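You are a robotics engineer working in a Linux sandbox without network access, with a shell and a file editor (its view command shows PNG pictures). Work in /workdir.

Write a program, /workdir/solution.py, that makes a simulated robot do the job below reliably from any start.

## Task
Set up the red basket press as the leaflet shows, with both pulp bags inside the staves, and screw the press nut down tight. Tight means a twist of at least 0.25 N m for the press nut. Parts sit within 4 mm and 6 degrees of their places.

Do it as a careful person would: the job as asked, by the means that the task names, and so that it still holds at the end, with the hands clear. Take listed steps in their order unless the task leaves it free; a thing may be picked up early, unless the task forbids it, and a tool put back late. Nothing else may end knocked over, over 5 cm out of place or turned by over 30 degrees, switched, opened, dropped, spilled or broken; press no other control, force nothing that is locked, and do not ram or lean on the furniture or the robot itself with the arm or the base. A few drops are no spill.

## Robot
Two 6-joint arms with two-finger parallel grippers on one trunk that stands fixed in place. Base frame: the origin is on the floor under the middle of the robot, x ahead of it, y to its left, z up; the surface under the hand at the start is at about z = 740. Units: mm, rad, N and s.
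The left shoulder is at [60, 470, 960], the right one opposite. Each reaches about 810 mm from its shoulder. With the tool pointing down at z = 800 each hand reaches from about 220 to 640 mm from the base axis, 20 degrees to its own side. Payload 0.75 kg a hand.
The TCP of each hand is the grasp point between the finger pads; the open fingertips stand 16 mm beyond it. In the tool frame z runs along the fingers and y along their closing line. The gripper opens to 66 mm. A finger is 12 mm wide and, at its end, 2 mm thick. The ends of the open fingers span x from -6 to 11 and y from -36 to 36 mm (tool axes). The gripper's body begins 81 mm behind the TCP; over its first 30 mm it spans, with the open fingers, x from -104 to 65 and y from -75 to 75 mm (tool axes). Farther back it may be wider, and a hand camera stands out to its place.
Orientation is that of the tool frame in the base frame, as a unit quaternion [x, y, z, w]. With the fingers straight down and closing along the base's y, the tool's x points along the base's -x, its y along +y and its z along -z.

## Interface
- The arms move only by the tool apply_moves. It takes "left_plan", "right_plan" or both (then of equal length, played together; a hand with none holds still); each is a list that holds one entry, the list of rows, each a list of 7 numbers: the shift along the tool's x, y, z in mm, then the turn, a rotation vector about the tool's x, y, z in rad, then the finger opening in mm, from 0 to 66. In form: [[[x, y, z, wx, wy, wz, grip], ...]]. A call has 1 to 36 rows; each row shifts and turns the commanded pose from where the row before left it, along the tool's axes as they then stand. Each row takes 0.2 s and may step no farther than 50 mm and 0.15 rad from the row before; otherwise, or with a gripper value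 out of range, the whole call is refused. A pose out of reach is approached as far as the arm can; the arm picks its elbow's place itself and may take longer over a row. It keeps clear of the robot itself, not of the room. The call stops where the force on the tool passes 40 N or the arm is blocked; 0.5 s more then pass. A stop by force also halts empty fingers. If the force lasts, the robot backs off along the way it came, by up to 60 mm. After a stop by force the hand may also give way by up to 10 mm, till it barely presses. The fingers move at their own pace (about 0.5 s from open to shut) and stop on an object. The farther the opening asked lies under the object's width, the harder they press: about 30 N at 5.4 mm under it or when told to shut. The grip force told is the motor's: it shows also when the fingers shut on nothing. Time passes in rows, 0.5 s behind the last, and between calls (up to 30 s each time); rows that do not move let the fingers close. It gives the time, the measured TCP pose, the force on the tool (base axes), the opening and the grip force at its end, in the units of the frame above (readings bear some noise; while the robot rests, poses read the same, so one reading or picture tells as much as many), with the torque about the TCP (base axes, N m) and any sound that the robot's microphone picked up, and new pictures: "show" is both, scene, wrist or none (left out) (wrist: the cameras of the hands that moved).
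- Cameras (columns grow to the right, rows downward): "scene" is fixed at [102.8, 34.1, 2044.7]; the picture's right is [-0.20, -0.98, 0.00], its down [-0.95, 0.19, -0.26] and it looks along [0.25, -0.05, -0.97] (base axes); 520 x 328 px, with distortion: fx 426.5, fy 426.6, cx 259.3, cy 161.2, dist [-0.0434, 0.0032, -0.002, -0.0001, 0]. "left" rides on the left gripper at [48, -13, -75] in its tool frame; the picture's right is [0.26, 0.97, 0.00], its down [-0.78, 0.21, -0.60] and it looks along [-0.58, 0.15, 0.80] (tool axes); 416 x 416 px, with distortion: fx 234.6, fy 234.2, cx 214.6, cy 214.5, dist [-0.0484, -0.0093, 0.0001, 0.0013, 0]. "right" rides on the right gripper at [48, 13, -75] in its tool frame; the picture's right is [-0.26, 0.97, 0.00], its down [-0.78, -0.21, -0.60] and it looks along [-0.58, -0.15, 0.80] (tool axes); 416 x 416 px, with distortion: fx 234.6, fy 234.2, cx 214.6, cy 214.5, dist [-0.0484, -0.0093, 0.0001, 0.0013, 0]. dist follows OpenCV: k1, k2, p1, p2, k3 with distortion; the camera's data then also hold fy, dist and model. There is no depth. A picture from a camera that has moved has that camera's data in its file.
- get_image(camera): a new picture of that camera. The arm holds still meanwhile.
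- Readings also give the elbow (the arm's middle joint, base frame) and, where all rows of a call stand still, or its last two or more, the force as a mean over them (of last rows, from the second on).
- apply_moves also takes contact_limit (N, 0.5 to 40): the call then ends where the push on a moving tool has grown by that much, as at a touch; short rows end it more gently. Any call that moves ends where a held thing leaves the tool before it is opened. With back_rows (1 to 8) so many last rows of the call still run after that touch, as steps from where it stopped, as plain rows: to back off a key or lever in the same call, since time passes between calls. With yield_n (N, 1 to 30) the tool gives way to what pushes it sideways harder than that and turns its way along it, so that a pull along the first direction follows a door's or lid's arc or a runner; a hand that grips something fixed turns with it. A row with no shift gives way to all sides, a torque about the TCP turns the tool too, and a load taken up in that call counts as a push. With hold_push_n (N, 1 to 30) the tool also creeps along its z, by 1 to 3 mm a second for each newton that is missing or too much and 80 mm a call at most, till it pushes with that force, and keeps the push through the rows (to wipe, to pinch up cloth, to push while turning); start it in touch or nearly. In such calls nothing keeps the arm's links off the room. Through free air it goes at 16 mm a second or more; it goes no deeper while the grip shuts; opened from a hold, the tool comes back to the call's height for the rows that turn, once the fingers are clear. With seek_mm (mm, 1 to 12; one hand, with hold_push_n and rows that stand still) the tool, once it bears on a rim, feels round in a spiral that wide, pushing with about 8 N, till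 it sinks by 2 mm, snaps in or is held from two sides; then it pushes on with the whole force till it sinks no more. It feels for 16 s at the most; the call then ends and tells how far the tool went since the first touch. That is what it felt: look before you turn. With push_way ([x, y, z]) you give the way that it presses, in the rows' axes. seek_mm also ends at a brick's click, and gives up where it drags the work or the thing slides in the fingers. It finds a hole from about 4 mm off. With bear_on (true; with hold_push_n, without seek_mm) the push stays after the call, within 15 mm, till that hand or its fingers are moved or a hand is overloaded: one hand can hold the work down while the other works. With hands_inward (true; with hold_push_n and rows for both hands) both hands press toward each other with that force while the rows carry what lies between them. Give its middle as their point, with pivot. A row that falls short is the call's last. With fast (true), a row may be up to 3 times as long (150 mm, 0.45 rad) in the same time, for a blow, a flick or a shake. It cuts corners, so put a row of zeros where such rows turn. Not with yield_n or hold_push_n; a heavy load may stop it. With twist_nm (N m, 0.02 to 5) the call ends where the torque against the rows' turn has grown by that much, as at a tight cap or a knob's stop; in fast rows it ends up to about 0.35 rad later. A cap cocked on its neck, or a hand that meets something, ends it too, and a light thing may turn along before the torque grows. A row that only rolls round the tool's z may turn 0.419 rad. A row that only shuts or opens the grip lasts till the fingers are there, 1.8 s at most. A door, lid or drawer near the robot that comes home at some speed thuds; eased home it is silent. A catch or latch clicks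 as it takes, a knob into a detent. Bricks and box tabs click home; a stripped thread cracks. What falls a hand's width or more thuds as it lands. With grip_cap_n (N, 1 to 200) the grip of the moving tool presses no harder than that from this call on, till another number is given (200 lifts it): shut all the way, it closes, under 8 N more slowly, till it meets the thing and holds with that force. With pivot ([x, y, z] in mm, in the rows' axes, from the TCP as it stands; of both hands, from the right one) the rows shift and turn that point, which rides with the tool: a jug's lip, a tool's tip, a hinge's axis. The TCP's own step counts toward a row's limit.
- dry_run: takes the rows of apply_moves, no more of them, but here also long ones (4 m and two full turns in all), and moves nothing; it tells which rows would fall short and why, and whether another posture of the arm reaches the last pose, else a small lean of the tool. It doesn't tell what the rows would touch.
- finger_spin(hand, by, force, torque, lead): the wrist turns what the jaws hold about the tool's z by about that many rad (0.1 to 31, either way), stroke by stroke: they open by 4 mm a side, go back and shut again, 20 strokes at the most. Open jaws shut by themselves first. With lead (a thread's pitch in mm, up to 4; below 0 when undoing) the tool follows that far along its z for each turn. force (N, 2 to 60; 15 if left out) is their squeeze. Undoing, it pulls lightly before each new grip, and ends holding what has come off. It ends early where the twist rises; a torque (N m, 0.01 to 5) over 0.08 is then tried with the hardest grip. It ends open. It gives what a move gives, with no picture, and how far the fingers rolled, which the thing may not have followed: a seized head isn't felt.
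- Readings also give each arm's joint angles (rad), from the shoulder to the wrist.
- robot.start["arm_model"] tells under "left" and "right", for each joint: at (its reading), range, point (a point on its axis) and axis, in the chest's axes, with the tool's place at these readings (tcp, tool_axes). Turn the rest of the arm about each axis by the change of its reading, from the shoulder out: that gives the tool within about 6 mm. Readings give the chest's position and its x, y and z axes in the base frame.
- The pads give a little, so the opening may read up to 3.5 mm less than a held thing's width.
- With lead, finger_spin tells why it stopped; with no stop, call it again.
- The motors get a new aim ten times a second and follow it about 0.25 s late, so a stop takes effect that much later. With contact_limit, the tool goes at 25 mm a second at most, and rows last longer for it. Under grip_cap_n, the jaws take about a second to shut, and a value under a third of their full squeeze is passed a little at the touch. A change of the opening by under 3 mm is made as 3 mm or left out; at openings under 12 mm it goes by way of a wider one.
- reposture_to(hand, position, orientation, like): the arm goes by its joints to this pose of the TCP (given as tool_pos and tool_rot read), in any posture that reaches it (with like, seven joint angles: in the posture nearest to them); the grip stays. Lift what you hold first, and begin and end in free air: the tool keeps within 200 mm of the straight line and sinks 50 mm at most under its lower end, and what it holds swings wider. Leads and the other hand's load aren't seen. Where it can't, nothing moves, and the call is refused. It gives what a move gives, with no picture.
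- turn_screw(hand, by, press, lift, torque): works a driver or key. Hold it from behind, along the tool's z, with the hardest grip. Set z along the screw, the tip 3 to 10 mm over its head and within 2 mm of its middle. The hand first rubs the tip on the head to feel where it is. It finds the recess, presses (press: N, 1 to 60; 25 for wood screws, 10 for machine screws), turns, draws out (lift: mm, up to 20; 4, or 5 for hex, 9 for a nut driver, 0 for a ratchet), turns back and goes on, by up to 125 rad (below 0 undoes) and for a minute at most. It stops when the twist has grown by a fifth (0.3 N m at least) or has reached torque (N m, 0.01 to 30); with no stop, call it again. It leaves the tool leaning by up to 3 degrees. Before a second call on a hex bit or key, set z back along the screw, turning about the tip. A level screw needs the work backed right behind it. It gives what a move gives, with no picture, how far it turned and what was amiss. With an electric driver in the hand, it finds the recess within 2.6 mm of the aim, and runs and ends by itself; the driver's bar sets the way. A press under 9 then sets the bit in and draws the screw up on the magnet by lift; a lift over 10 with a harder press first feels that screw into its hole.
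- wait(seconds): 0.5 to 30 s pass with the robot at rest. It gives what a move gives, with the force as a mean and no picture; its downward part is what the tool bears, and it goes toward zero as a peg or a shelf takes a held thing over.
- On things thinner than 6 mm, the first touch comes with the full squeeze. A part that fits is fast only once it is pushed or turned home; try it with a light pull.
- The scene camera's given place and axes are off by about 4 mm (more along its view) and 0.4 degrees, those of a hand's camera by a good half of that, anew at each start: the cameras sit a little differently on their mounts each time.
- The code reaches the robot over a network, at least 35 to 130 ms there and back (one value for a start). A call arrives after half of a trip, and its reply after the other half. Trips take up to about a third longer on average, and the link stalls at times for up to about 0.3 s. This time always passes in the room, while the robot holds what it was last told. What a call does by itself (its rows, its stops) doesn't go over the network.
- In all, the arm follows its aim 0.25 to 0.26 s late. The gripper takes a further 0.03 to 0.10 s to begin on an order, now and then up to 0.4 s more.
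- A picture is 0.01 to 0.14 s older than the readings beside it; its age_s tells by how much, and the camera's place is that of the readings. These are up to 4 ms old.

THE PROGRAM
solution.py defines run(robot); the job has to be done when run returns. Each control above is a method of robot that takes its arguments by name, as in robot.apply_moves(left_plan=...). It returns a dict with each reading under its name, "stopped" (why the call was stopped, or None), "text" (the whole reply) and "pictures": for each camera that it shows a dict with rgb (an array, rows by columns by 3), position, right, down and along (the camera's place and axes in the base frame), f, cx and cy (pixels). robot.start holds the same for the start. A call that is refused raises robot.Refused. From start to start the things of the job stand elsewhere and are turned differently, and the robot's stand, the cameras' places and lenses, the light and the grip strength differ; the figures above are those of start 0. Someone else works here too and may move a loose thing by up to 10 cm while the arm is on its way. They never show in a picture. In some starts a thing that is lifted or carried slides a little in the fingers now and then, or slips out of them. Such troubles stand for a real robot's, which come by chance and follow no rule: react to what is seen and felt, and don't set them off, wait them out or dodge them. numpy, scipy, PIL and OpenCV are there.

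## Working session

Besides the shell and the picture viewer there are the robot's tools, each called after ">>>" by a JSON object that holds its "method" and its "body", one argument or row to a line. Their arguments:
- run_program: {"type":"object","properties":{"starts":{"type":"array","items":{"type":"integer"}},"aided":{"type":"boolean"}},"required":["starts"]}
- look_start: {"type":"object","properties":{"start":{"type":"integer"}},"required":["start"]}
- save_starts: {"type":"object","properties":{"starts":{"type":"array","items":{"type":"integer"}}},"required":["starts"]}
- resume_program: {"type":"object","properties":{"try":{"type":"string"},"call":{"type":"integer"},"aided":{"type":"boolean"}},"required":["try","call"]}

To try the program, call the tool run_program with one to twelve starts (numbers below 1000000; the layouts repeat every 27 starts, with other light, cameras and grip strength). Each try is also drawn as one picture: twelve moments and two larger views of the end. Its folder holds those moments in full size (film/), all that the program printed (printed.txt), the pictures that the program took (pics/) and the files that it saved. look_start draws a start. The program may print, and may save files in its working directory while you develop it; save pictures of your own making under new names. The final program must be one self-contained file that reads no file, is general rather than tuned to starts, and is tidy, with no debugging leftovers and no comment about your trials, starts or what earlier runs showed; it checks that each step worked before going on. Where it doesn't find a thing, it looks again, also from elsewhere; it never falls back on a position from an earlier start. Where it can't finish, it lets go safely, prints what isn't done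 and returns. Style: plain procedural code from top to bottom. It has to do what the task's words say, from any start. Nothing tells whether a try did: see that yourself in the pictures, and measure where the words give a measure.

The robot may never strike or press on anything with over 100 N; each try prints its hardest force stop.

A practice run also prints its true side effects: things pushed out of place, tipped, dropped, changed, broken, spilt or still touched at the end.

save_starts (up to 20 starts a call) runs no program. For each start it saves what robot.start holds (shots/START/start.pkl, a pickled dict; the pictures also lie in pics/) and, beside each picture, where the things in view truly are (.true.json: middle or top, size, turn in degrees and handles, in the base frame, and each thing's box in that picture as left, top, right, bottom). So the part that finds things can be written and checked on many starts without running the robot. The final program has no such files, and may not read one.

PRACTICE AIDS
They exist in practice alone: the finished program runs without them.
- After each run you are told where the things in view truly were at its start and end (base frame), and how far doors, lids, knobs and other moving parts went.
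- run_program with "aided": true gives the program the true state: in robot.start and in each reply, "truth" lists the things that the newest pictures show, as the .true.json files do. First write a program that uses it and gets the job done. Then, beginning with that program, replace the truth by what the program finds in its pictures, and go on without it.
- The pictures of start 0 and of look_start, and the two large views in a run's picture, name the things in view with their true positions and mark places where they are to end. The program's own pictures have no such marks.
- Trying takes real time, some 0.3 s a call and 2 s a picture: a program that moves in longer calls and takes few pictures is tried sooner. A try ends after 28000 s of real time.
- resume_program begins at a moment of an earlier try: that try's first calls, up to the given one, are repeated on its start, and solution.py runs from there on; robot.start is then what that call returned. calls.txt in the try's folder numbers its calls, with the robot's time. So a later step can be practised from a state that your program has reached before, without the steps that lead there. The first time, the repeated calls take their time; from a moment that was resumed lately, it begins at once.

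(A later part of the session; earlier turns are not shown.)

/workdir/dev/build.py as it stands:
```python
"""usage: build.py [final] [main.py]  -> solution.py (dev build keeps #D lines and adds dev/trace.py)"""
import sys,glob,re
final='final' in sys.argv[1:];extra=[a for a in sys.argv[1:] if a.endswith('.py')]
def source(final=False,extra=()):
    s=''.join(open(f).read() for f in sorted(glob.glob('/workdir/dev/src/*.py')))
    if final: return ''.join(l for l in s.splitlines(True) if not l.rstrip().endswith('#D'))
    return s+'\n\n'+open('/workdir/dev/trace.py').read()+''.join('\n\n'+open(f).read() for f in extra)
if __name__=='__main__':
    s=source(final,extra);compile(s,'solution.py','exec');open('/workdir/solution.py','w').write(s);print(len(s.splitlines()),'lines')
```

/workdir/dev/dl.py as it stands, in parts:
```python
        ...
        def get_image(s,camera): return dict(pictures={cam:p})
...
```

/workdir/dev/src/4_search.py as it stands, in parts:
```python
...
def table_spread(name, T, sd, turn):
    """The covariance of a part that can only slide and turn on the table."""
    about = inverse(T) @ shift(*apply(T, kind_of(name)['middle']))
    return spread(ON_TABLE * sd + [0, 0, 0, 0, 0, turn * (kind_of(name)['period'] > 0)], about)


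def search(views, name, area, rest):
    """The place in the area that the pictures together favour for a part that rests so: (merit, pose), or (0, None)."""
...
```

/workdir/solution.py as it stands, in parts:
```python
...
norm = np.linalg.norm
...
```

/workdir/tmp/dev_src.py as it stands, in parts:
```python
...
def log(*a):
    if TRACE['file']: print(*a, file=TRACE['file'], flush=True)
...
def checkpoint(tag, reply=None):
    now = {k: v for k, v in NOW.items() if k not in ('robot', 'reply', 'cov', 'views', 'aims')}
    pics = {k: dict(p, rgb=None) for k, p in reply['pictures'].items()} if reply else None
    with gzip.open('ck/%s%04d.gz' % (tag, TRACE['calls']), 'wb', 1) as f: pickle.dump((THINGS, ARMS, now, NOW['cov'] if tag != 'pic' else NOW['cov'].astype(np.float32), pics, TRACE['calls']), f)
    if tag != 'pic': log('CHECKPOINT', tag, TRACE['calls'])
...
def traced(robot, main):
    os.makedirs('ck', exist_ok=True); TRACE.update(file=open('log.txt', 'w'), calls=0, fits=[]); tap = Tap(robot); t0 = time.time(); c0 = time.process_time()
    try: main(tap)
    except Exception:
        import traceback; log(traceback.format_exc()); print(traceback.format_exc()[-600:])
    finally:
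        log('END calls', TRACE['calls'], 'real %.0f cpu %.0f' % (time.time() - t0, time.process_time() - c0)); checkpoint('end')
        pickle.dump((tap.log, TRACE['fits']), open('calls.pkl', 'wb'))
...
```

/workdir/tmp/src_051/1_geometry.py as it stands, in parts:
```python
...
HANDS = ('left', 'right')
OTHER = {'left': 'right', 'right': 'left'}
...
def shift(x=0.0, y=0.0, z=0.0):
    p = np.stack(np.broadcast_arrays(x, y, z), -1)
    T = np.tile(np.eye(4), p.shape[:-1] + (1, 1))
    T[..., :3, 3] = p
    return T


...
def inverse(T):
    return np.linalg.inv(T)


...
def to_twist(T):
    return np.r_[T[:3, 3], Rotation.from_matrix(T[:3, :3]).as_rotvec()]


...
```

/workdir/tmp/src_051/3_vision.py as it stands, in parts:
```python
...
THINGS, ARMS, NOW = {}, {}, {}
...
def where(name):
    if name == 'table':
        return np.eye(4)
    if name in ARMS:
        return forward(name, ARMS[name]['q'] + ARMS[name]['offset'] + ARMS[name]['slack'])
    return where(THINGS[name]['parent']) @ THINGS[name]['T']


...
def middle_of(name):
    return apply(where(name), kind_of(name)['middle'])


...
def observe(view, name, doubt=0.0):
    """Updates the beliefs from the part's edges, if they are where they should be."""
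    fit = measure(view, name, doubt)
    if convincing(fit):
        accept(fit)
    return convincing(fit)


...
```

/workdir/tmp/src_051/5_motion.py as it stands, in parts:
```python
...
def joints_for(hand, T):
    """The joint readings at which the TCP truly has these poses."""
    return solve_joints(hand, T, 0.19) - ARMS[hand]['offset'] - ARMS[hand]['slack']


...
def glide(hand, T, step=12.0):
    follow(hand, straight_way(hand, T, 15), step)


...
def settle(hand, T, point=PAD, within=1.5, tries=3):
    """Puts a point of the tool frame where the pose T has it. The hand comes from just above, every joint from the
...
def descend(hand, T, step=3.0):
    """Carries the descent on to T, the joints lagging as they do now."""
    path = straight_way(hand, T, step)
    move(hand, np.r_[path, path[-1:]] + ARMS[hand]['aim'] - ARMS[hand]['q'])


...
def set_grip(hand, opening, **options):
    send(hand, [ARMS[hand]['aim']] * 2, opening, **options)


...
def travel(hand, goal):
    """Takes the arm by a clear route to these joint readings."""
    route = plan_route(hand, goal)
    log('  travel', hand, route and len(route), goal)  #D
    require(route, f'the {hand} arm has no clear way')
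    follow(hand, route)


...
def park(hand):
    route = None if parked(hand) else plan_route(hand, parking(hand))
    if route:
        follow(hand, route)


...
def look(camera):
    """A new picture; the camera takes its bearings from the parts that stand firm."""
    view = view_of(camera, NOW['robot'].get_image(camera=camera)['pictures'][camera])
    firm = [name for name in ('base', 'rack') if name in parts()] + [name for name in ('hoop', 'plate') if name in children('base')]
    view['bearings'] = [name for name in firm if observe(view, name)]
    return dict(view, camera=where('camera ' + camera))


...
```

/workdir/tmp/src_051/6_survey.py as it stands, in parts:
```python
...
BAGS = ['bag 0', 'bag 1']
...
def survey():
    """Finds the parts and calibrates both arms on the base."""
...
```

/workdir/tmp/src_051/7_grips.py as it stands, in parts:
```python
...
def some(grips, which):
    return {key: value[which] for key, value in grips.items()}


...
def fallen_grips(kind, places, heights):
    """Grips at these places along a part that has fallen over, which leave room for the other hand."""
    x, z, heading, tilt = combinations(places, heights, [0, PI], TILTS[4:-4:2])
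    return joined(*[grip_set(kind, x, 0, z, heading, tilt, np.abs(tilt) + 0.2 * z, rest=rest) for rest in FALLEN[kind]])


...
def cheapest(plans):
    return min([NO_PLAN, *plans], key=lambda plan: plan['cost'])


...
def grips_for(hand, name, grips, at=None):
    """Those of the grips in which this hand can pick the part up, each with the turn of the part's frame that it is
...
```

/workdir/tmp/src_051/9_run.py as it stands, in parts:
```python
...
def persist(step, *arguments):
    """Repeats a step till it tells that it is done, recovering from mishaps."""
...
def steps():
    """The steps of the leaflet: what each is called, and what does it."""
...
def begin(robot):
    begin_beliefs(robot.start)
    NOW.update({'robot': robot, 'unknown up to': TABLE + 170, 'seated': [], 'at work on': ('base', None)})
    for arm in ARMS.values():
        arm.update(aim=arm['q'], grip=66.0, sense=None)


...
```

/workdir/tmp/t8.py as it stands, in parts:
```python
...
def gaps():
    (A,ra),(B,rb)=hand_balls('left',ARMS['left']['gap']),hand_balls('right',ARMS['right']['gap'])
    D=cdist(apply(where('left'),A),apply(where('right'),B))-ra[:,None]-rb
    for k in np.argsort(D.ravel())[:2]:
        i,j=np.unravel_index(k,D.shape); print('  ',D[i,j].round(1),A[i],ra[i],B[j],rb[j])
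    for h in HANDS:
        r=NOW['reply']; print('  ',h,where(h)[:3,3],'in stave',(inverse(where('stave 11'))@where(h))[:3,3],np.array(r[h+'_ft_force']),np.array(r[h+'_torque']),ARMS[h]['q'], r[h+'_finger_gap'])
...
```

```bash
cd /workdir; export OMP_NUM_THREADS=1 OPENBLAS_NUM_THREADS=1; cat > dev/m10.py <<'E'
def fresh(robot):
    NOW['cov'] = np.zeros((0, 0))
    reply = robot.wait(seconds=0.5)
    robot.start = dict(reply, pictures={c: robot.get_image(camera=c)['pictures'][c] for c in ('scene', 'left', 'right')})
    begin(robot)
    for h in HANDS: set_grip(h, 66)
    survey(); checkpoint('survey')
    for n in BAGS: log(n, middle_of(n), where(n)[:3, 2])
    name = [n for n in BAGS if where(n)[2, 2] < 0.5][0]
    grips = fallen_grips('bag', [0], [34.5]); log(grips['width'])
    plan = cheapest(dict(some(g, g['cost'].argmin()), hand=h) for h in HANDS for g in [grips_for(h, name, grips)] if len(g['T']))
    hand = plan['hand']; log(plan); park(OTHER[hand]); set_grip(hand, 66)
    travel(hand, joints_for(hand, shift(z=30) @ where(name) @ plan['T']))
    for cap in (8, 15, 200):
        observe(look(hand), name, table_spread(name, where(name), 3, 0.05))
        settle(hand, shift(z=18) @ where(name) @ plan['T'], within=1.2)
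        observe(look(hand), name)
        descend(hand, shift(z=-3) @ where(name) @ plan['T'], 5)
        log('OFF', to_twist(inverse(where(name) @ plan['T']) @ where(hand)))
        set_grip(hand, 0, grip_cap_n=cap); log('CAP', cap, ARMS[hand]['gap'], NOW['reply'][hand + '_grasp_force'], where(hand)[:3, 3])
        look(hand)
        try: glide(hand, shift(z=25) @ where(hand), 5)
        except Trouble as t: log(t)
        look(hand); log('LIFTED', ARMS[hand]['gap'], NOW['reply'][hand + '_grasp_force'])
        if ARMS[hand]['gap'] > 45: glide(hand, shift(z=-23) @ where(hand), 5)
        set_grip(hand, 66); glide(hand, shift(z=30) @ where(name) @ plan['T'])
def run(robot): traced(robot, fresh)
E
python dev/build.py dev/m10.py
```

```text
2209 lines
```

>>> {"method": "resume_program", "body": {
  "try": "runs/052_start326",
  "call": 45
}}

```text
start 326: the program ran to its end; ended at 310 s after 76 calls; force stops 0; side effects: none; picture: runs/054_start326/film.png
truly, at the start (base frame, mm): oak stave middle [447.0, 329.0, 803.0], turned -93.0 degrees; oak stave middle [444.0, 279.0, 803.0], turned -93.0 degrees; oak stave middle [442.0, 229.0, 803.0], turned -93.0 degrees; oak stave middle [513.0, 325.0, 803.0], turned -93.0 degrees; oak stave middle [510.0, 275.0, 803.0], turned -93.0 degrees; oak stave middle [507.0, 225.0, 803.0], turned -93.0 degrees; oak stave middle [579.0, 321.0, 803.0], turned -93.0 degrees; oak stave middle [576.0, 271.0, 803.0], turned -93.0 degrees; oak stave middle [573.0, 222.0, 803.0], turned -93.0 degrees; oak stave middle [645.0, 317.0, 803.0], turned -93.0 degrees; oak stave middle [642.0, 268.0, 803.0], turned -93.0 degrees; oak stave middle [639.0, 218.0, 803.0], turned -93.0 degrees; pulp bag middle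 [354.0, 124.0, 775.0], turned -136.0 degrees; pulp bag middle [351.0, -8.0, 775.0], turned 14.0 degrees; iron hoop middle [547.0, -160.0, 751.0], turned -110.0 degrees; pressing plate middle [390.0, -185.0, 765.0], turned -8.0 degrees
truly, at the end (base frame, mm): oak stave middle [447.0, 329.0, 803.0], turned -93.0 degrees; oak stave middle [444.0, 279.0, 803.0], turned -93.0 degrees; oak stave middle [442.0, 229.0, 803.0], turned -93.0 degrees; oak stave middle [513.0, 325.0, 803.0], turned -93.0 degrees; oak stave middle [510.0, 275.0, 803.0], turned -93.0 degrees; oak stave middle [507.0, 225.0, 803.0], turned -93.0 degrees; oak stave middle [579.0, 321.0, 803.0], turned -93.0 degrees; oak stave middle [576.0, 271.0, 803.0], turned -93.0 degrees; oak stave middle [573.0, 222.0, 803.0], turned -93.0 degrees; oak stave middle [645.0, 317.0, 803.0], turned -93.0 degrees; oak stave middle [642.0, 268.0, 803.0], turned -93.0 degrees; oak stave middle [639.0, 218.0, 803.0], turned -93.0 degrees; pulp bag middle [354.0, 124.0, 775.0], turned -137.0 degrees; pulp bag middle [298.0, 19.0, 759.0], turned 40.0 degrees; iron hoop middle [547.0, -160.0, 751.0], turned -110.0 degrees; pressing plate middle [390.0, -185.0, 765.0], turned -8.0 degrees
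```

```bash
cd /workdir; grep -n "find bag" runs/054_start326/log.txt; sed -n '/CHECKPOINT survey/,$p' runs/054_start326/log.txt | grep -v "fit left base\|fit left rack\|fit right base\|fit right rack" | cut -c1-190
```

```text
64:  find bag 0 0.33 (array([344., 148., 740.]), -47)
65:  find bag 1 0.11 (array([268., 111., 740.]), 3)
76:  find bag 1 0.07 (array([ 532., -164.,  740.]), -57)
77:  find bag 1 0.07 (array([ 498., -166.,  740.]), 24)
78:  find bag 1 0.11 (array([ 282., -342.,  732.]), -167)
79:  find bag 1 0.12 (array([ 282., -342.,  732.]), -173)
84:  find bag 1 0.04 (array([ 697., -262.,  740.]), 70)
85:  find bag 1 0.02 (array([ 589., -264.,  740.]), -179)
86:  find bag 1 0.18 (array([ 745., -215.,  732.]), 33)
87:  find bag 1 0.14 (array([ 676., -206.,  732.]), 20)
92:  find bag 1 0.11 (array([271., -91., 740.]), -2)
93:  find bag 1 0.13 (array([310.,  63., 740.]), -80)
94:  find bag 1 0.3 (array([341.,  22., 732.]), 169)
CHECKPOINT survey 41
bag 0 [362.91 128.21 775.  ] [ 0. -0.  1.]
bag 1 [303.19  33.24 758.47] [-0.71  0.71 -0.  ]
[60.05 60.11 60.11 60.05 60.11 60.11]
{'T': array([[ 0.17,  0.  , -0.98, 49.03],
       [ 0.  ,  1.  ,  0.  ,  0.  ],
       [ 0.98,  0.  ,  0.17, 28.86],
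       [ 0.  ,  0.  ,  0.  ,  1.  ]]), 'width': np.float64(60.1140795645515), 'cost': np.float64(7.074532925199433), 'skew': np.float64(0.0), 'start': array([[ 1., -0.,  0.,  0.],
       [ 0.,  1.,  0.,  0.],
       [ 0.,  0.,  1.,  0.],
       [ 0.,  0.,  0.,  1.]]), 'hand': 'left'}
   move#42 right 12 lag [-3.3 -5.1  0.2 -5.8  5.7 10.6] at [ 313.2 -491.6 1092.4] F [2.3 0.6 1.1] gap 66.0  
   move#43 left 2 lag [-3.   3.8  9.2 -2.1 -3.   5.4] at [364.4  57.3 954.4] F [-0.7  0.1  0.6] gap 65.7  
  travel left 1 [-1.05  0.83  1.13 -0.06  1.39 -0.25]
   move#44 left 10 lag [ -2.4   7.2   8.4  -2.6   1.3 -11.5] at [307.9  29.4 807.4] F [ 0.2 -0.6  0.9] gap 65.7  
  picture #45 ['left']
   fit left bag 1 n=214 sh=0.78 m=0.62 s=11.3 [ 0.17  8.73  0.5  -1.22  0.2  -0.03] sw 0.46 
   move#46 left 7 lag [10.   3.7 14.5 -8.9 -8.8 10.7] at [312.   34.9 795.4] F [-0.4  0.   0.3] gap 65.7  
   settle left 0 [2.29 0.   3.11]
   move#47 left 7 lag [ 8.   4.7 14.5 -5.6 -7.7 11.9] at [314.8  34.9 799.1] F [0.1 0.1 0.7] gap 65.7  
   settle left 1 [-0.51  0.16 -0.48]
  picture #48 ['left']
   fit left bag 1 n=220 sh=0.75 m=0.47 s=1.8 [-0.14  0.19  0.09  0.08  0.11 -0.04] sw 0.37 NO
   move#49 left 6 lag [  5.5  31.4  19.3  -1.9 -35.1  15.1] at [315.2  34.6 793.2] F [-3.9  6.3 22.5] gap 65.7  
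OFF [  1.22   0.32 -12.57   0.01  -0.    -0.01]
   move#50 left 2 lag [  4.3  31.7  18.4  -2.  -29.1   5.6] at [316.3  34.1 792.9] F [-3.6  5.5 19.9] gap 64.7 {'grip_cap_n': 8} 
CAP 8 64.7 6.8 [316.26  34.12 792.9 ]
  picture #51 ['left']
   move#52 left 8 lag [  3.5 -21.9   9.3  -1.8  -4.1   0.8] at [317.7  31.5 818.2] F [ 1.8 -2.7 -1.3] gap 36.6  
  picture #53 ['left']
LIFTED 36.6 0.1
   move#54 left 2 lag [  3.5 -11.3 -11.5  -1.8   3.1  -5. ] at [317.5  31.8 818.4] F [-1.7  2.   0. ] gap 65.7  
   move#55 left 3 lag [-1.9 12.6 -2.9 -2.   1.2 -6.8] at [312.8  37.8 807.4] F [ 0.  -0.1  1.4] gap 65.7  
  picture #56 ['left']
   fit left bag 1 n=202 sh=0.74 m=0.60 s=3.4 [-0.07 -2.95 -1.5  -0.17  0.03 -0.01] sw 0.48 
   move#57 left 7 lag [ 4.7 14.8  6.4  1.   0.2  3.4] at [312.2  31.5 798.8] F [-0.5 -0.8  0.8] gap 65.7  
   settle left 0 [ 1.11  0.65 -0.25]
   move#58 left 7 lag [ 6.3 11.6 12.5  0.4 -8.7  5.6] at [312.5  32.1 798.7] F [ 1.1 -0.9  0.9] gap 65.7  
   settle left 1 [ 0.82 -0.   -0.16]
  picture #59 ['left']
   fit left bag 1 n=222 sh=0.76 m=0.55 s=3.0 [-0.07  0.16  0.07 -0.14  0.09 -0.03] sw 0.47 NO
   move#60 left 6 lag [  7.1  39.1  14.6  -0.7 -37.3  10.6] at [313.1  32.2 793. ] F [-5.   6.9 23.1] gap 65.7  
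OFF [  2.34  -0.18 -12.17  -0.    -0.    -0.  ]
   move#61 left 2 lag [ -9.1  39.4  18.3  -6.4 -17.    1.1] at [323.8  32.5 793.3] F [-0.6  4.5 18.2] gap 5.3 {'grip_cap_n': 15} 
CAP 15 5.3 8.0 [323.83  32.53 793.33]
  picture #62 ['left']
   move#63 left 8 lag [ -1.6 -20.7   3.   -1.5 -10.7  -4.6] at [322.8  31.9 817.8] F [ 0.  -0.3 -0.9] gap 0.0  
  picture #64 ['left']
LIFTED 0.0 25.9
   move#65 left 2 lag [ -2.1  -5.3 -10.9   0.2  14.9  -5.3] at [324.3  29.3 820.9] F [ 2.1 -2.6 -0.9] gap 65.7  
   move#66 left 2 lag [-3.8 19.4 -1.3 -1.9 11.2 -4.2] at [313.1  32.6 811. ] F [0.5 0.2 0.8] gap 65.7  
  picture #67 ['left']
   fit left bag 1 n=187 sh=0.70 m=0.51 s=7.4 [-0.04 -5.04 -4.94 -3.16  0.03 -0.01] sw 0.50 NO
   move#68 left 7 lag [ 4.2 11.4  8.6 -1.  -3.6  3.5] at [312.5  32.4 797.7] F [-0.9 -0.3  0.7] gap 65.7  
   settle left 0 [ 0.86 -0.23  0.83]
  picture #69 ['left']
   fit left bag 1 n=215 sh=0.73 m=0.30 s=0.8 [-0.06  0.04 -0.38 -0.   -0.01 -0.  ] sw 0.03 NO
   move#70 left 6 lag [  5.   37.8  13.1  -1.7 -31.5   3.5] at [313.4  31.6 792.9] F [-5.   8.1 20. ] gap 66.0  
OFF [  1.7   -0.44 -12.26   0.    -0.     0.  ]
   move#71 left 2 lag [ -2.3  37.1  17.1   6.1 -11.9   3.1] at [317.9  28.4 793.1] F [-1.3  2.5 17.7] gap 0.0 {'grip_cap_n': 200} 
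CAP 200 0.0 24.2 [317.91  28.38 793.05]
  picture #72 ['left']
   move#73 left 8 lag [ -1.4 -15.5  -5.7   2.    4.2  -7.7] at [318.1  27.3 817.6] F [ 0.   0.6 -1.4] gap 0.0  
  picture #74 ['left']
LIFTED 0.0 24.1
   move#75 left 2 lag [-1.4 -9.1 -4.1  2.9 -0.7 -4.1] at [318.7  26.  820.9] F [ 0.1 -1.1 -1.1] gap 66.0  
   move#76 left 4 lag [-4.1 10.1  3.9  3.5 -5.5 -1.6] at [311.6  35.4 808.1] F [-2.   2.1  0.6] gap 66.0  
END calls 76 real 240 cpu 78
CHECKPOINT end 76
```

```bash
cd /workdir; export OMP_NUM_THREADS=1 OPENBLAS_NUM_THREADS=1; python dev/ov.py 054_start326 -s 1.3 45 48 51 62 67 74 2>&1 | tail -3
```

```text
(no output)
```

View /workdir/tmp/m.png

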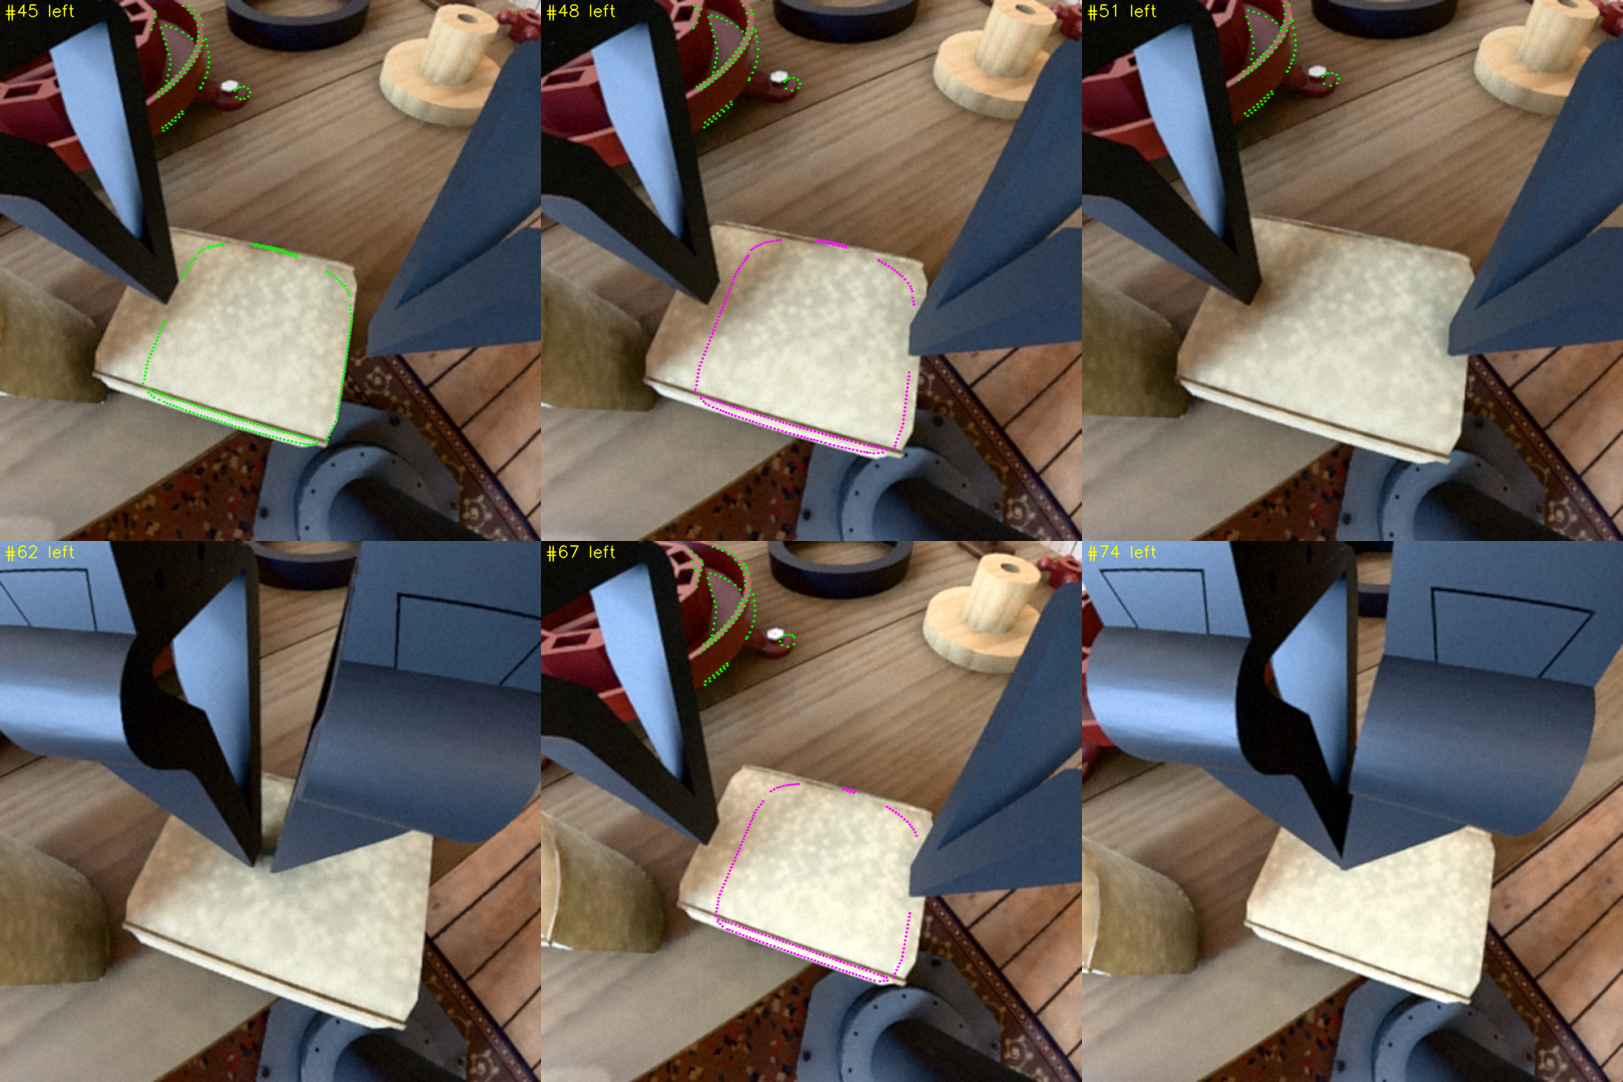

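```bash
cd /workdir; export OMP_NUM_THREADS=1 OPENBLAS_NUM_THREADS=1; cp tmp/src_051/4_search.py dev/src/; python dev/build.py final; cmp solution.py tmp/solution_052.py && echo same; cat > tmp/bg.py <<'E'
import glob,re,numpy as np
np.set_printoptions(precision=1,suppress=True,linewidth=200)
rows=[]
for f in sorted(glob.glob('runs/04[568]_start*/log.txt')+glob.glob('runs/05[01]_start*/log.txt')):
    L=open(f).read().splitlines()
    for i,l in enumerate(L):
        if l.startswith('PLAN') and ' bag ' in l and ' pick ' in l:
            hand=l.split()[4]; desc=' '.join(l.split()[8:]).split(' ->')[0]; gaps=[];tw=[];shut=None;stop=''
            for k in L[i+1:i+150]:
                if 'shut' in k and 'MISHAP' not in k: shut=float(k.split()[4]); force=k.split()[-1]; continue
                if shut is None:
                    if k.startswith(('PLAN','MISHAP')): break
                    continue
                if k.startswith('MISHAP'): stop=k[:60]; break
                if 'down' in k or 'poised' in k or (k.startswith('PLAN') and ' pick ' in k): break
                m=re.search(r'move#\d+ %s .* gap ([\d.]+)'%hand,k)
                if m:
                    if float(m.group(1))>shut+4: break
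                    gaps.append(float(m.group(1)))
                m=re.search(r'fit %s bag \d .* m=([\d.]+) s=\S+ \[(.*?)\] sw \S+ $'%hand,k)
                if m: tw.append(np.array(m.group(2).split(),float))
            if shut and gaps: rows.append((desc,f[5:17],hand[0],shut,force,shut-min(gaps),max([np.linalg.norm(t[3:]) for t in tw],default=0),max([np.linalg.norm(t[:3]) for t in tw],default=0),stop))
import collections
G=collections.defaultdict(list)
for r in rows: G[re.sub(r't-?\d+ ','',r[0])].append(r)
for k,v in G.items(): print(k,len(v),'gap loss',np.percentile([r[5] for r in v],[50,90,100]),'turn',np.percentile([r[6] for r in v],[50,90,100]),'shift',np.percentile([r[7] for r in v],[50,90,100]))
for r in rows:
    if r[5]>0.8 or r[6]>4 or r[8]: print(r[:5],np.array(r[5:8]),r[8])
E
python tmp/bg.py
```

```text
2089 lines
same
z55 w34 38 gap loss [0.  0.1 0.4] turn [ 1.5  2.8 13.4] shift [ 3.   4.6 12.6]
z60 w35 30 gap loss [0.  0.3 0.4] turn [1.4 2.4 5.5] shift [3.  4.4 7.1]
z55 w35 31 gap loss [0.  0.4 1.4] turn [ 1.3  3.1 15.4] shift [ 3.1  4.7 16.9]
z55 w33 skew 11 4 gap loss [0. 0. 0.] turn [2.2 2.8 3. ] shift [1.9 4.1 4.9]
z60 w34 5 gap loss [0.  0.7 1. ] turn [1.8 3.1 3.4] shift [2.4 4.5 4.7]
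z55 w32 2 gap loss [0.2 0.3 0.3] turn [1.4 1.8 1.9] shift [3.4 3.4 3.5]
z55 w35 skew 20 2 gap loss [13.4 24.  26.6] turn [0.5 0.9 1. ] shift [2.  3.6 4. ]
z60 w32 2 gap loss [0.9 1.6 1.8] turn [3.1 5.  5.4] shift [2.8 4.3 4.7]
('t25 z55 w34', '045_start118', 'r', 36.1, '12.3') [ 0.4 13.4 12.6] MISHAP #110 the bag 0 is not in the hand as it was
('t65 z55 w35', '046_start222', 'l', 35.4, '14.2') [ 0.4 15.4 16.9] 
('t30 z55 w35 skew 20', '046_start241', 'l', 36.3, '13.2') [26.6  0.   0. ] MISHAP #59 the left arm was stopped (stopped in row 8 (left 
('t25 z60 w35', '048_start245', 'l', 36.7, '12.9') [0.  5.5 7.1] 
('t40 z55 w35', '048_start246', 'r', 36.0, '12.8') [1.  2.9 3.7] 
('t45 z60 w32', '050_start282', 'r', 34.0, '13.0') [1.8 5.4 4.7] 
('t55 z60 w34', '050_start285', 'r', 34.9, '14.7') [1.  2.7 1.6] 
('t40 z55 w35', '050_start288', 'r', 36.1, '13.6') [0.9 3.2 3.8] 
('t25 z55 w35', '050_start288', 'l', 36.7, '13.6') [1.4 3.7 4.7] 
```

```bash
cd /workdir; export OMP_NUM_THREADS=1 OPENBLAS_NUM_THREADS=1; grep -n "PLAN.* bag .*skew 20" runs/04[568]_*/log.txt runs/05[01]_*/log.txt | cut -c1-140; awk '/PLAN.* bag .*skew 20/{c=22} c&&c--' runs/046_start241/log.txt | grep -v "fit left base\|fit left rack" | cut -c1-170 | head -40; grep -h "PLAN.* bag " runs/045_start110/log.txt runs/04[568]_start{218,245,272}/log.txt 2>/dev/null | head; cat > dev/m10.py <<'E'
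def fresh(robot):
    NOW['cov'] = np.zeros((0, 0))
    reply = robot.wait(seconds=0.5)
    robot.start = dict(reply, pictures={c: robot.get_image(camera=c)['pictures'][c] for c in ('scene', 'left', 'right')})
    begin(robot)
    survey(); checkpoint('survey')
    for label, *step in islice(steps(), 2):
        log('STEP', label); persist(*step)
def run(robot): traced(robot, fresh)
E
python dev/build.py dev/m10.py
```

```text
runs/046_start241/log.txt:128:PLAN #51 bag 0 left pick cost 25.4 t30 z55 w35 skew 20 -> spot [306. 135.]
runs/046_start241/log.txt:164:PLAN #67 bag 0 left pick cost 30.5 t35 z55 w35 skew 20 -> spot [294. 133.]
PLAN #51 bag 0 left pick cost 25.4 t30 z55 w35 skew 20 -> spot [306. 135.]
   move#52 left 2 lag [ -1.4 -11.2   0.4   1.3  -8.3  -6. ] at [497.4  12.8 889. ] F [-1.1  1.  -2.6] gap 49.8  
  travel left 1 [-0.4   0.99  0.78 -0.52  1.2   1.32]
   move#53 left 7 lag [ 3.7 12.5 -6.7 14.3  0.6 -7.5] at [588.5 135.4 846. ] F [-4.6  2.1  0.4] gap 49.8  
  picture #54 ['left']
   fit left bag 0 n=131 sh=0.37 m=0.76 s=0.9 [ 0.35  0.7  -0.05 -0.16  0.09 -0.48] sw -0.09 
   move#55 left 7 lag [ 6.3 12.4 12.4 -5.3 -4.8 -0.8] at [589.4 136.9 837. ] F [0.2 0.2 0.9] gap 49.8  
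   settle left 0 [ 0.6   1.21 -0.42]
  picture #56 ['left']
   fit left bag 0 n=149 sh=0.42 m=0.77 s=1.1 [ 0.09 -0.06  0.21 -0.08  0.05  0.05] sw -0.00 
   move#57 left 6 lag [ 8.6 13.   9.1 -8.5 -1.5  6.5] at [589.4 137.5 802.7] F [-1.4  0.2  0.8] gap 49.8  
   move#58 left 2 lag [ 7.4  9.5  9.  -6.2 -4.3  4.4] at [588.6 138.2 800.6] F [-2.4  0.5  1.9] gap 36.3 {'grip_cap_n': 15} 
  shut left bag 0 36.3 35.38017723758843 [ 0.04  0.73 -1.06  0.   -0.    0.01] 13.2
   move#59 left 8 lag [  2.7  -9.6 -10.9  -3.1   2.7  -7.7] at [589.2 139.4 842.6] F [ 0.8  0.4 -1.2] gap 9.7  STOP stopped in row 8 (left hand): the held thing left the 
MISHAP #59 the left arm was stopped (stopped in row 8 (left hand): the held thing left the tool; the commanded pose is now the measured one)
CHECKPOINT mishap 59
   move#60 left 2 lag [ 0.1 -0.2  0.6  1.5 -0.6  2.8] at [589.1 139.1 842.8] F [-0.4 -0.2 -0.5] gap 0.0  
   move#61 left 2 lag [-0.3 -0.6  0.7  2.2  4.2  2.4] at [590.1 139.  842.8] F [ 2.8 -0.5  0.4] gap 14.1  
PLAN #67 bag 0 left pick cost 30.5 t35 z55 w35 skew 20 -> spot [294. 133.]
   move#68 left 2 lag [ -2.1 -14.8 -13.7  -0.4  20.6  -1.1] at [586.2 134.2 869.1] F [ 3.8 -3.4  0.2] gap 48.9  
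  travel left 2 [-0.36  1.02  0.75 -0.63  1.24  1.47]
   move#69 left 13 lag [ 8.3 -3.   3.1 -0.9 12.9 -1.3] at [589.7 142.1 833.2] F [-0.3 -1.1  2.2] gap 48.9  
  picture #70 ['left']
   fit left bag 0 n=161 sh=0.47 m=0.76 s=6.3 [ 0.89  0.89  0.26  0.25 -0.03 -0.96] sw -0.02 
   move#71 left 7 lag [ 5.7  0.2  0.   0.7 -0.1 -0.8] at [588.7 143.6 826.2] F [ 0.5 -0.5  0.6] gap 48.9  
   settle left 0 [ 3.99  0.36 10.39]
   move#72 left 7 lag [ 5.7 -4.3 -8.1  1.3 -0.5 -1.5] at [590.2 144.8 831.3] F [-5.7  0.9  0.2] gap 48.9  
   settle left 1 [ 2.44 -0.82  5.29]
   move#73 left 7 lag [ 4.4 -8.3  4.   3.5 -6.8  1.7] at [593.  144.  836.6] F [-3.9  1.6  0.1] gap 48.9  
   settle left 2 [-0.43 -0.03 -0.02]
  picture #74 ['left']
   fit left bag 0 n=152 sh=0.45 m=0.74 s=0.5 [-0.16  0.2  -0.    0.05  0.05 -0.1 ] sw -0.02 
   move#75 left 6 lag [ 3.3 -3.8  3.4  1.7 -5.5 -1.5] at [593.8 144.5 806. ] F [-0.3 -0.1  0.7] gap 48.9  
   move#76 left 7 lag [ 2.6 -4.3  6.1  1.8 -3.1 -3.1] at [593.9 144.  804.2] F [0.4 0.3 1.1] gap 48.9  
   settle left 0 [-1.3  -0.08 -0.63]
   move#77 left 2 lag [ 2.3 -4.6 -5.5  4.8  2.3 -5.3] at [592.3 144.6 800.6] F [-1.9  0.6  2. ] gap 36.8 {'grip_cap_n': 15} 
PLAN #28 bag 1 left pick cost 4.7 t50 z55 w34
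PLAN #40 bag 1 left held cost 1.8 t50 z56 w36
PLAN #57 bag 0 left pick cost 5.8 t25 z60 w35
PLAN #72 bag 0 left pick cost 7.2 t25 z60 w35
PLAN #82 bag 0 left held cost 3.7 t24 z60 w36
PLAN #84 bag 0 left held cost 5.0 t29 z59 w36
2191 lines
```

>>> {"method": "resume_program", "body": {
  "try": "runs/052_start326",
  "call": 1
}}

```text
start 326: the program ran to its end; ended at 193 s after 64 calls; force stops 0; side effects: none; picture: runs/055_start326/film.png
truly, at the start (base frame, mm): oak stave middle [447.0, 329.0, 803.0], turned -93.0 degrees; oak stave middle [444.0, 279.0, 803.0], turned -93.0 degrees; oak stave middle [442.0, 229.0, 803.0], turned -93.0 degrees; oak stave middle [513.0, 325.0, 803.0], turned -93.0 degrees; oak stave middle [510.0, 275.0, 803.0], turned -93.0 degrees; oak stave middle [507.0, 225.0, 803.0], turned -93.0 degrees; oak stave middle [579.0, 321.0, 803.0], turned -93.0 degrees; oak stave middle [576.0, 271.0, 803.0], turned -93.0 degrees; oak stave middle [573.0, 222.0, 803.0], turned -93.0 degrees; oak stave middle [645.0, 317.0, 803.0], turned -93.0 degrees; oak stave middle [642.0, 268.0, 803.0], turned -93.0 degrees; oak stave middle [639.0, 218.0, 803.0], turned -93.0 degrees; pulp bag middle [354.0, 124.0, 775.0], turned -136.0 degrees; pulp bag middle [351.0, -8.0, 775.0], turned 14.0 degrees; iron hoop middle [547.0, -160.0, 751.0], turned -110.0 degrees; pressing plate middle [390.0, -185.0, 765.0], turned -8.0 degrees
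truly, at the end (base frame, mm): oak stave middle [447.0, 329.0, 803.0], turned -93.0 degrees; oak stave middle [444.0, 279.0, 803.0], turned -93.0 degrees; oak stave middle [442.0, 229.0, 803.0], turned -93.0 degrees; oak stave middle [513.0, 325.0, 803.0], turned -93.0 degrees; oak stave middle [510.0, 275.0, 803.0], turned -93.0 degrees; oak stave middle [507.0, 225.0, 803.0], turned -93.0 degrees; oak stave middle [579.0, 321.0, 803.0], turned -93.0 degrees; oak stave middle [576.0, 271.0, 803.0], turned -93.0 degrees; oak stave middle [573.0, 222.0, 803.0], turned -93.0 degrees; oak stave middle [645.0, 317.0, 803.0], turned -93.0 degrees; oak stave middle [642.0, 268.0, 803.0], turned -93.0 degrees; oak stave middle [639.0, 218.0, 803.0], turned -93.0 degrees; pulp bag middle [354.0, 124.0, 775.0], turned -136.0 degrees; pulp bag middle [296.0, 43.0, 759.0], turned 62.0 degrees; iron hoop middle [547.0, -160.0, 751.0], turned -110.0 degrees; pressing plate middle [390.0, -185.0, 765.0], turned -8.0 degrees
63, in traced
    try: main(tap)
         ~~~~^^^^^
  File "solution.py", line 2190, in fresh
    log('STEP', label); persist(*step)
                        ~~~~~~~^^^^^^^
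  File "solution.py", line 2069, in persist
    recover()
    ~~~~~~~^^
  File "solution.py", line 2054, in recover
    locate(name, [on_table(np.repeat(last[:2], 2)) + [-130, 130, -130, 130], WORKSPACE])
    ~~~~~~^^^^^^^^^^^^^^^^^^^^^^^^^^^^^^^^^^^^^^^^^^^^^^^^^^^^^^^^^^^^^^^^^^^^^^^^^^^^^^
  File "solution.py", line 1346, in locate
    raise Trouble(f'the {name} was not found')
<run_path>.Trouble: the bag 0 was not found
```

```bash
cd /workdir; cp tmp/solution_052.py solution.py; awk '/^STEP/{c=34} c&&c--' runs/055_start326/log.txt | grep -v "fit left base\|fit left rack" | cut -c1-200
```

```text
STEP the far pulp bag
PLAN #31 bag 0 left pick cost 4.5 t50 z55 w34
   move#32 left 2 lag [-5.8 -1.3 -7.2  7.7 -0.7 -1. ] at [ 302.3  504.  1086.8] F [ 0.5 -0.5 -0.4] gap 48.8  
  travel left 1 [-1.33  0.86  1.2   0.91  1.29 -1.95]
   move#33 left 20 lag [-12.1  -7.9  -3.9  -0.   -3.2 -11. ] at [343.   -6.2 834.9] F [-0.8  3.2  0.5] gap 48.8  
  picture #34 ['left']
   fit left bag 0 n=156 sh=0.62 m=0.75 s=2.1 [ 0.4  -1.91 -0.11  0.21 -0.2   1.76] sw 0.02 
   move#35 left 7 lag [ 5.8 -9.   9.4 -3.6 -2.2  2.7] at [339.4  -8.8 825.5] F [-0.8 -0.5  1.1] gap 48.8  
   settle left 0 [ 0.96 -1.88 10.8 ]
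   move#36 left 7 lag [  5.3 -10.3  14.8   2.5  -6.7  -5.5] at [340.1 -10.6 836.5] F [ 0.6 -0.1  0.8] gap 48.8  
   settle left 1 [ 0.33 -0.03 -0.14]
  picture #37 ['left']
   fit left bag 0 n=153 sh=0.65 m=0.73 s=1.1 [-0.2  -0.   -0.07  0.07 -0.04  0.06] sw 0.01 
   move#38 left 6 lag [  5.2 -14.2  10.2   0.1 -11.1  -2.9] at [340.5  -8.1 800.7] F [-1.1  2.1  1.5] gap 48.8  
   move#39 left 7 lag [ 4.7 -6.7  3.6 -1.2  1.2  3. ] at [340.7 -12.3 805. ] F [-0.3 -0.4  0.9] gap 48.8  
   settle left 0 [-0.16  1.73 -1.71]
   move#40 left 7 lag [ 4.6 -8.7  1.7 -4.9 -4.8  3.6] at [340.9  -8.9 802.7] F [-0.7  2.6  1.1] gap 48.8  
   settle left 1 [-0.37 -1.87  0.65]
   move#41 left 2 lag [  4.9 -11.3   4.   -4.8  -4.8   4. ] at [340.8  -9.2 801.9] F [-0.4  2.   1.8] gap 36.6 {'grip_cap_n': 15} 
  shut left bag 0 36.6 34.822858426892 [ 0.03 -1.7  -1.08  0.01  0.01 -0.  ] 12.6
   move#42 left 8 lag [  3.  -38.7  -9.6  -0.8   3.    8.2] at [340.   -5.9 828.8] F [ 0.1  0.1 -2.7] gap 36.6  
  picture #43 ['left']
   fit left bag 0 n=215 sh=0.93 m=0.73 s=1.7 [-0.81  2.38  1.31  0.46  0.54 -0.69] sw -0.00 
   fit left bag 0 n=216 sh=0.94 m=0.74 s=0.4 [-0.85  2.52  1.35  0.43  0.54 -0.74] sw -0.04 
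PLAN #43 bag 0 left held cost 2.6 t51 z54 w36
  travel left 4 [-0.45  0.92  0.96 -0.97  1.05  1.53]
   move#44 left 34 lag [0. 0. 0. 0. 0. 0.] at [342.2  -4.7 923.1] F [-0.2  0.9  0. ] gap 3.6  STOP stopped in row 4 (left hand): the held thing left the tool; the commanded pose is now the measured on
MISHAP #44 the left arm was stopped (stopped in row 4 (left hand): the held thing left the tool; the commanded pose is now the measured one)
```

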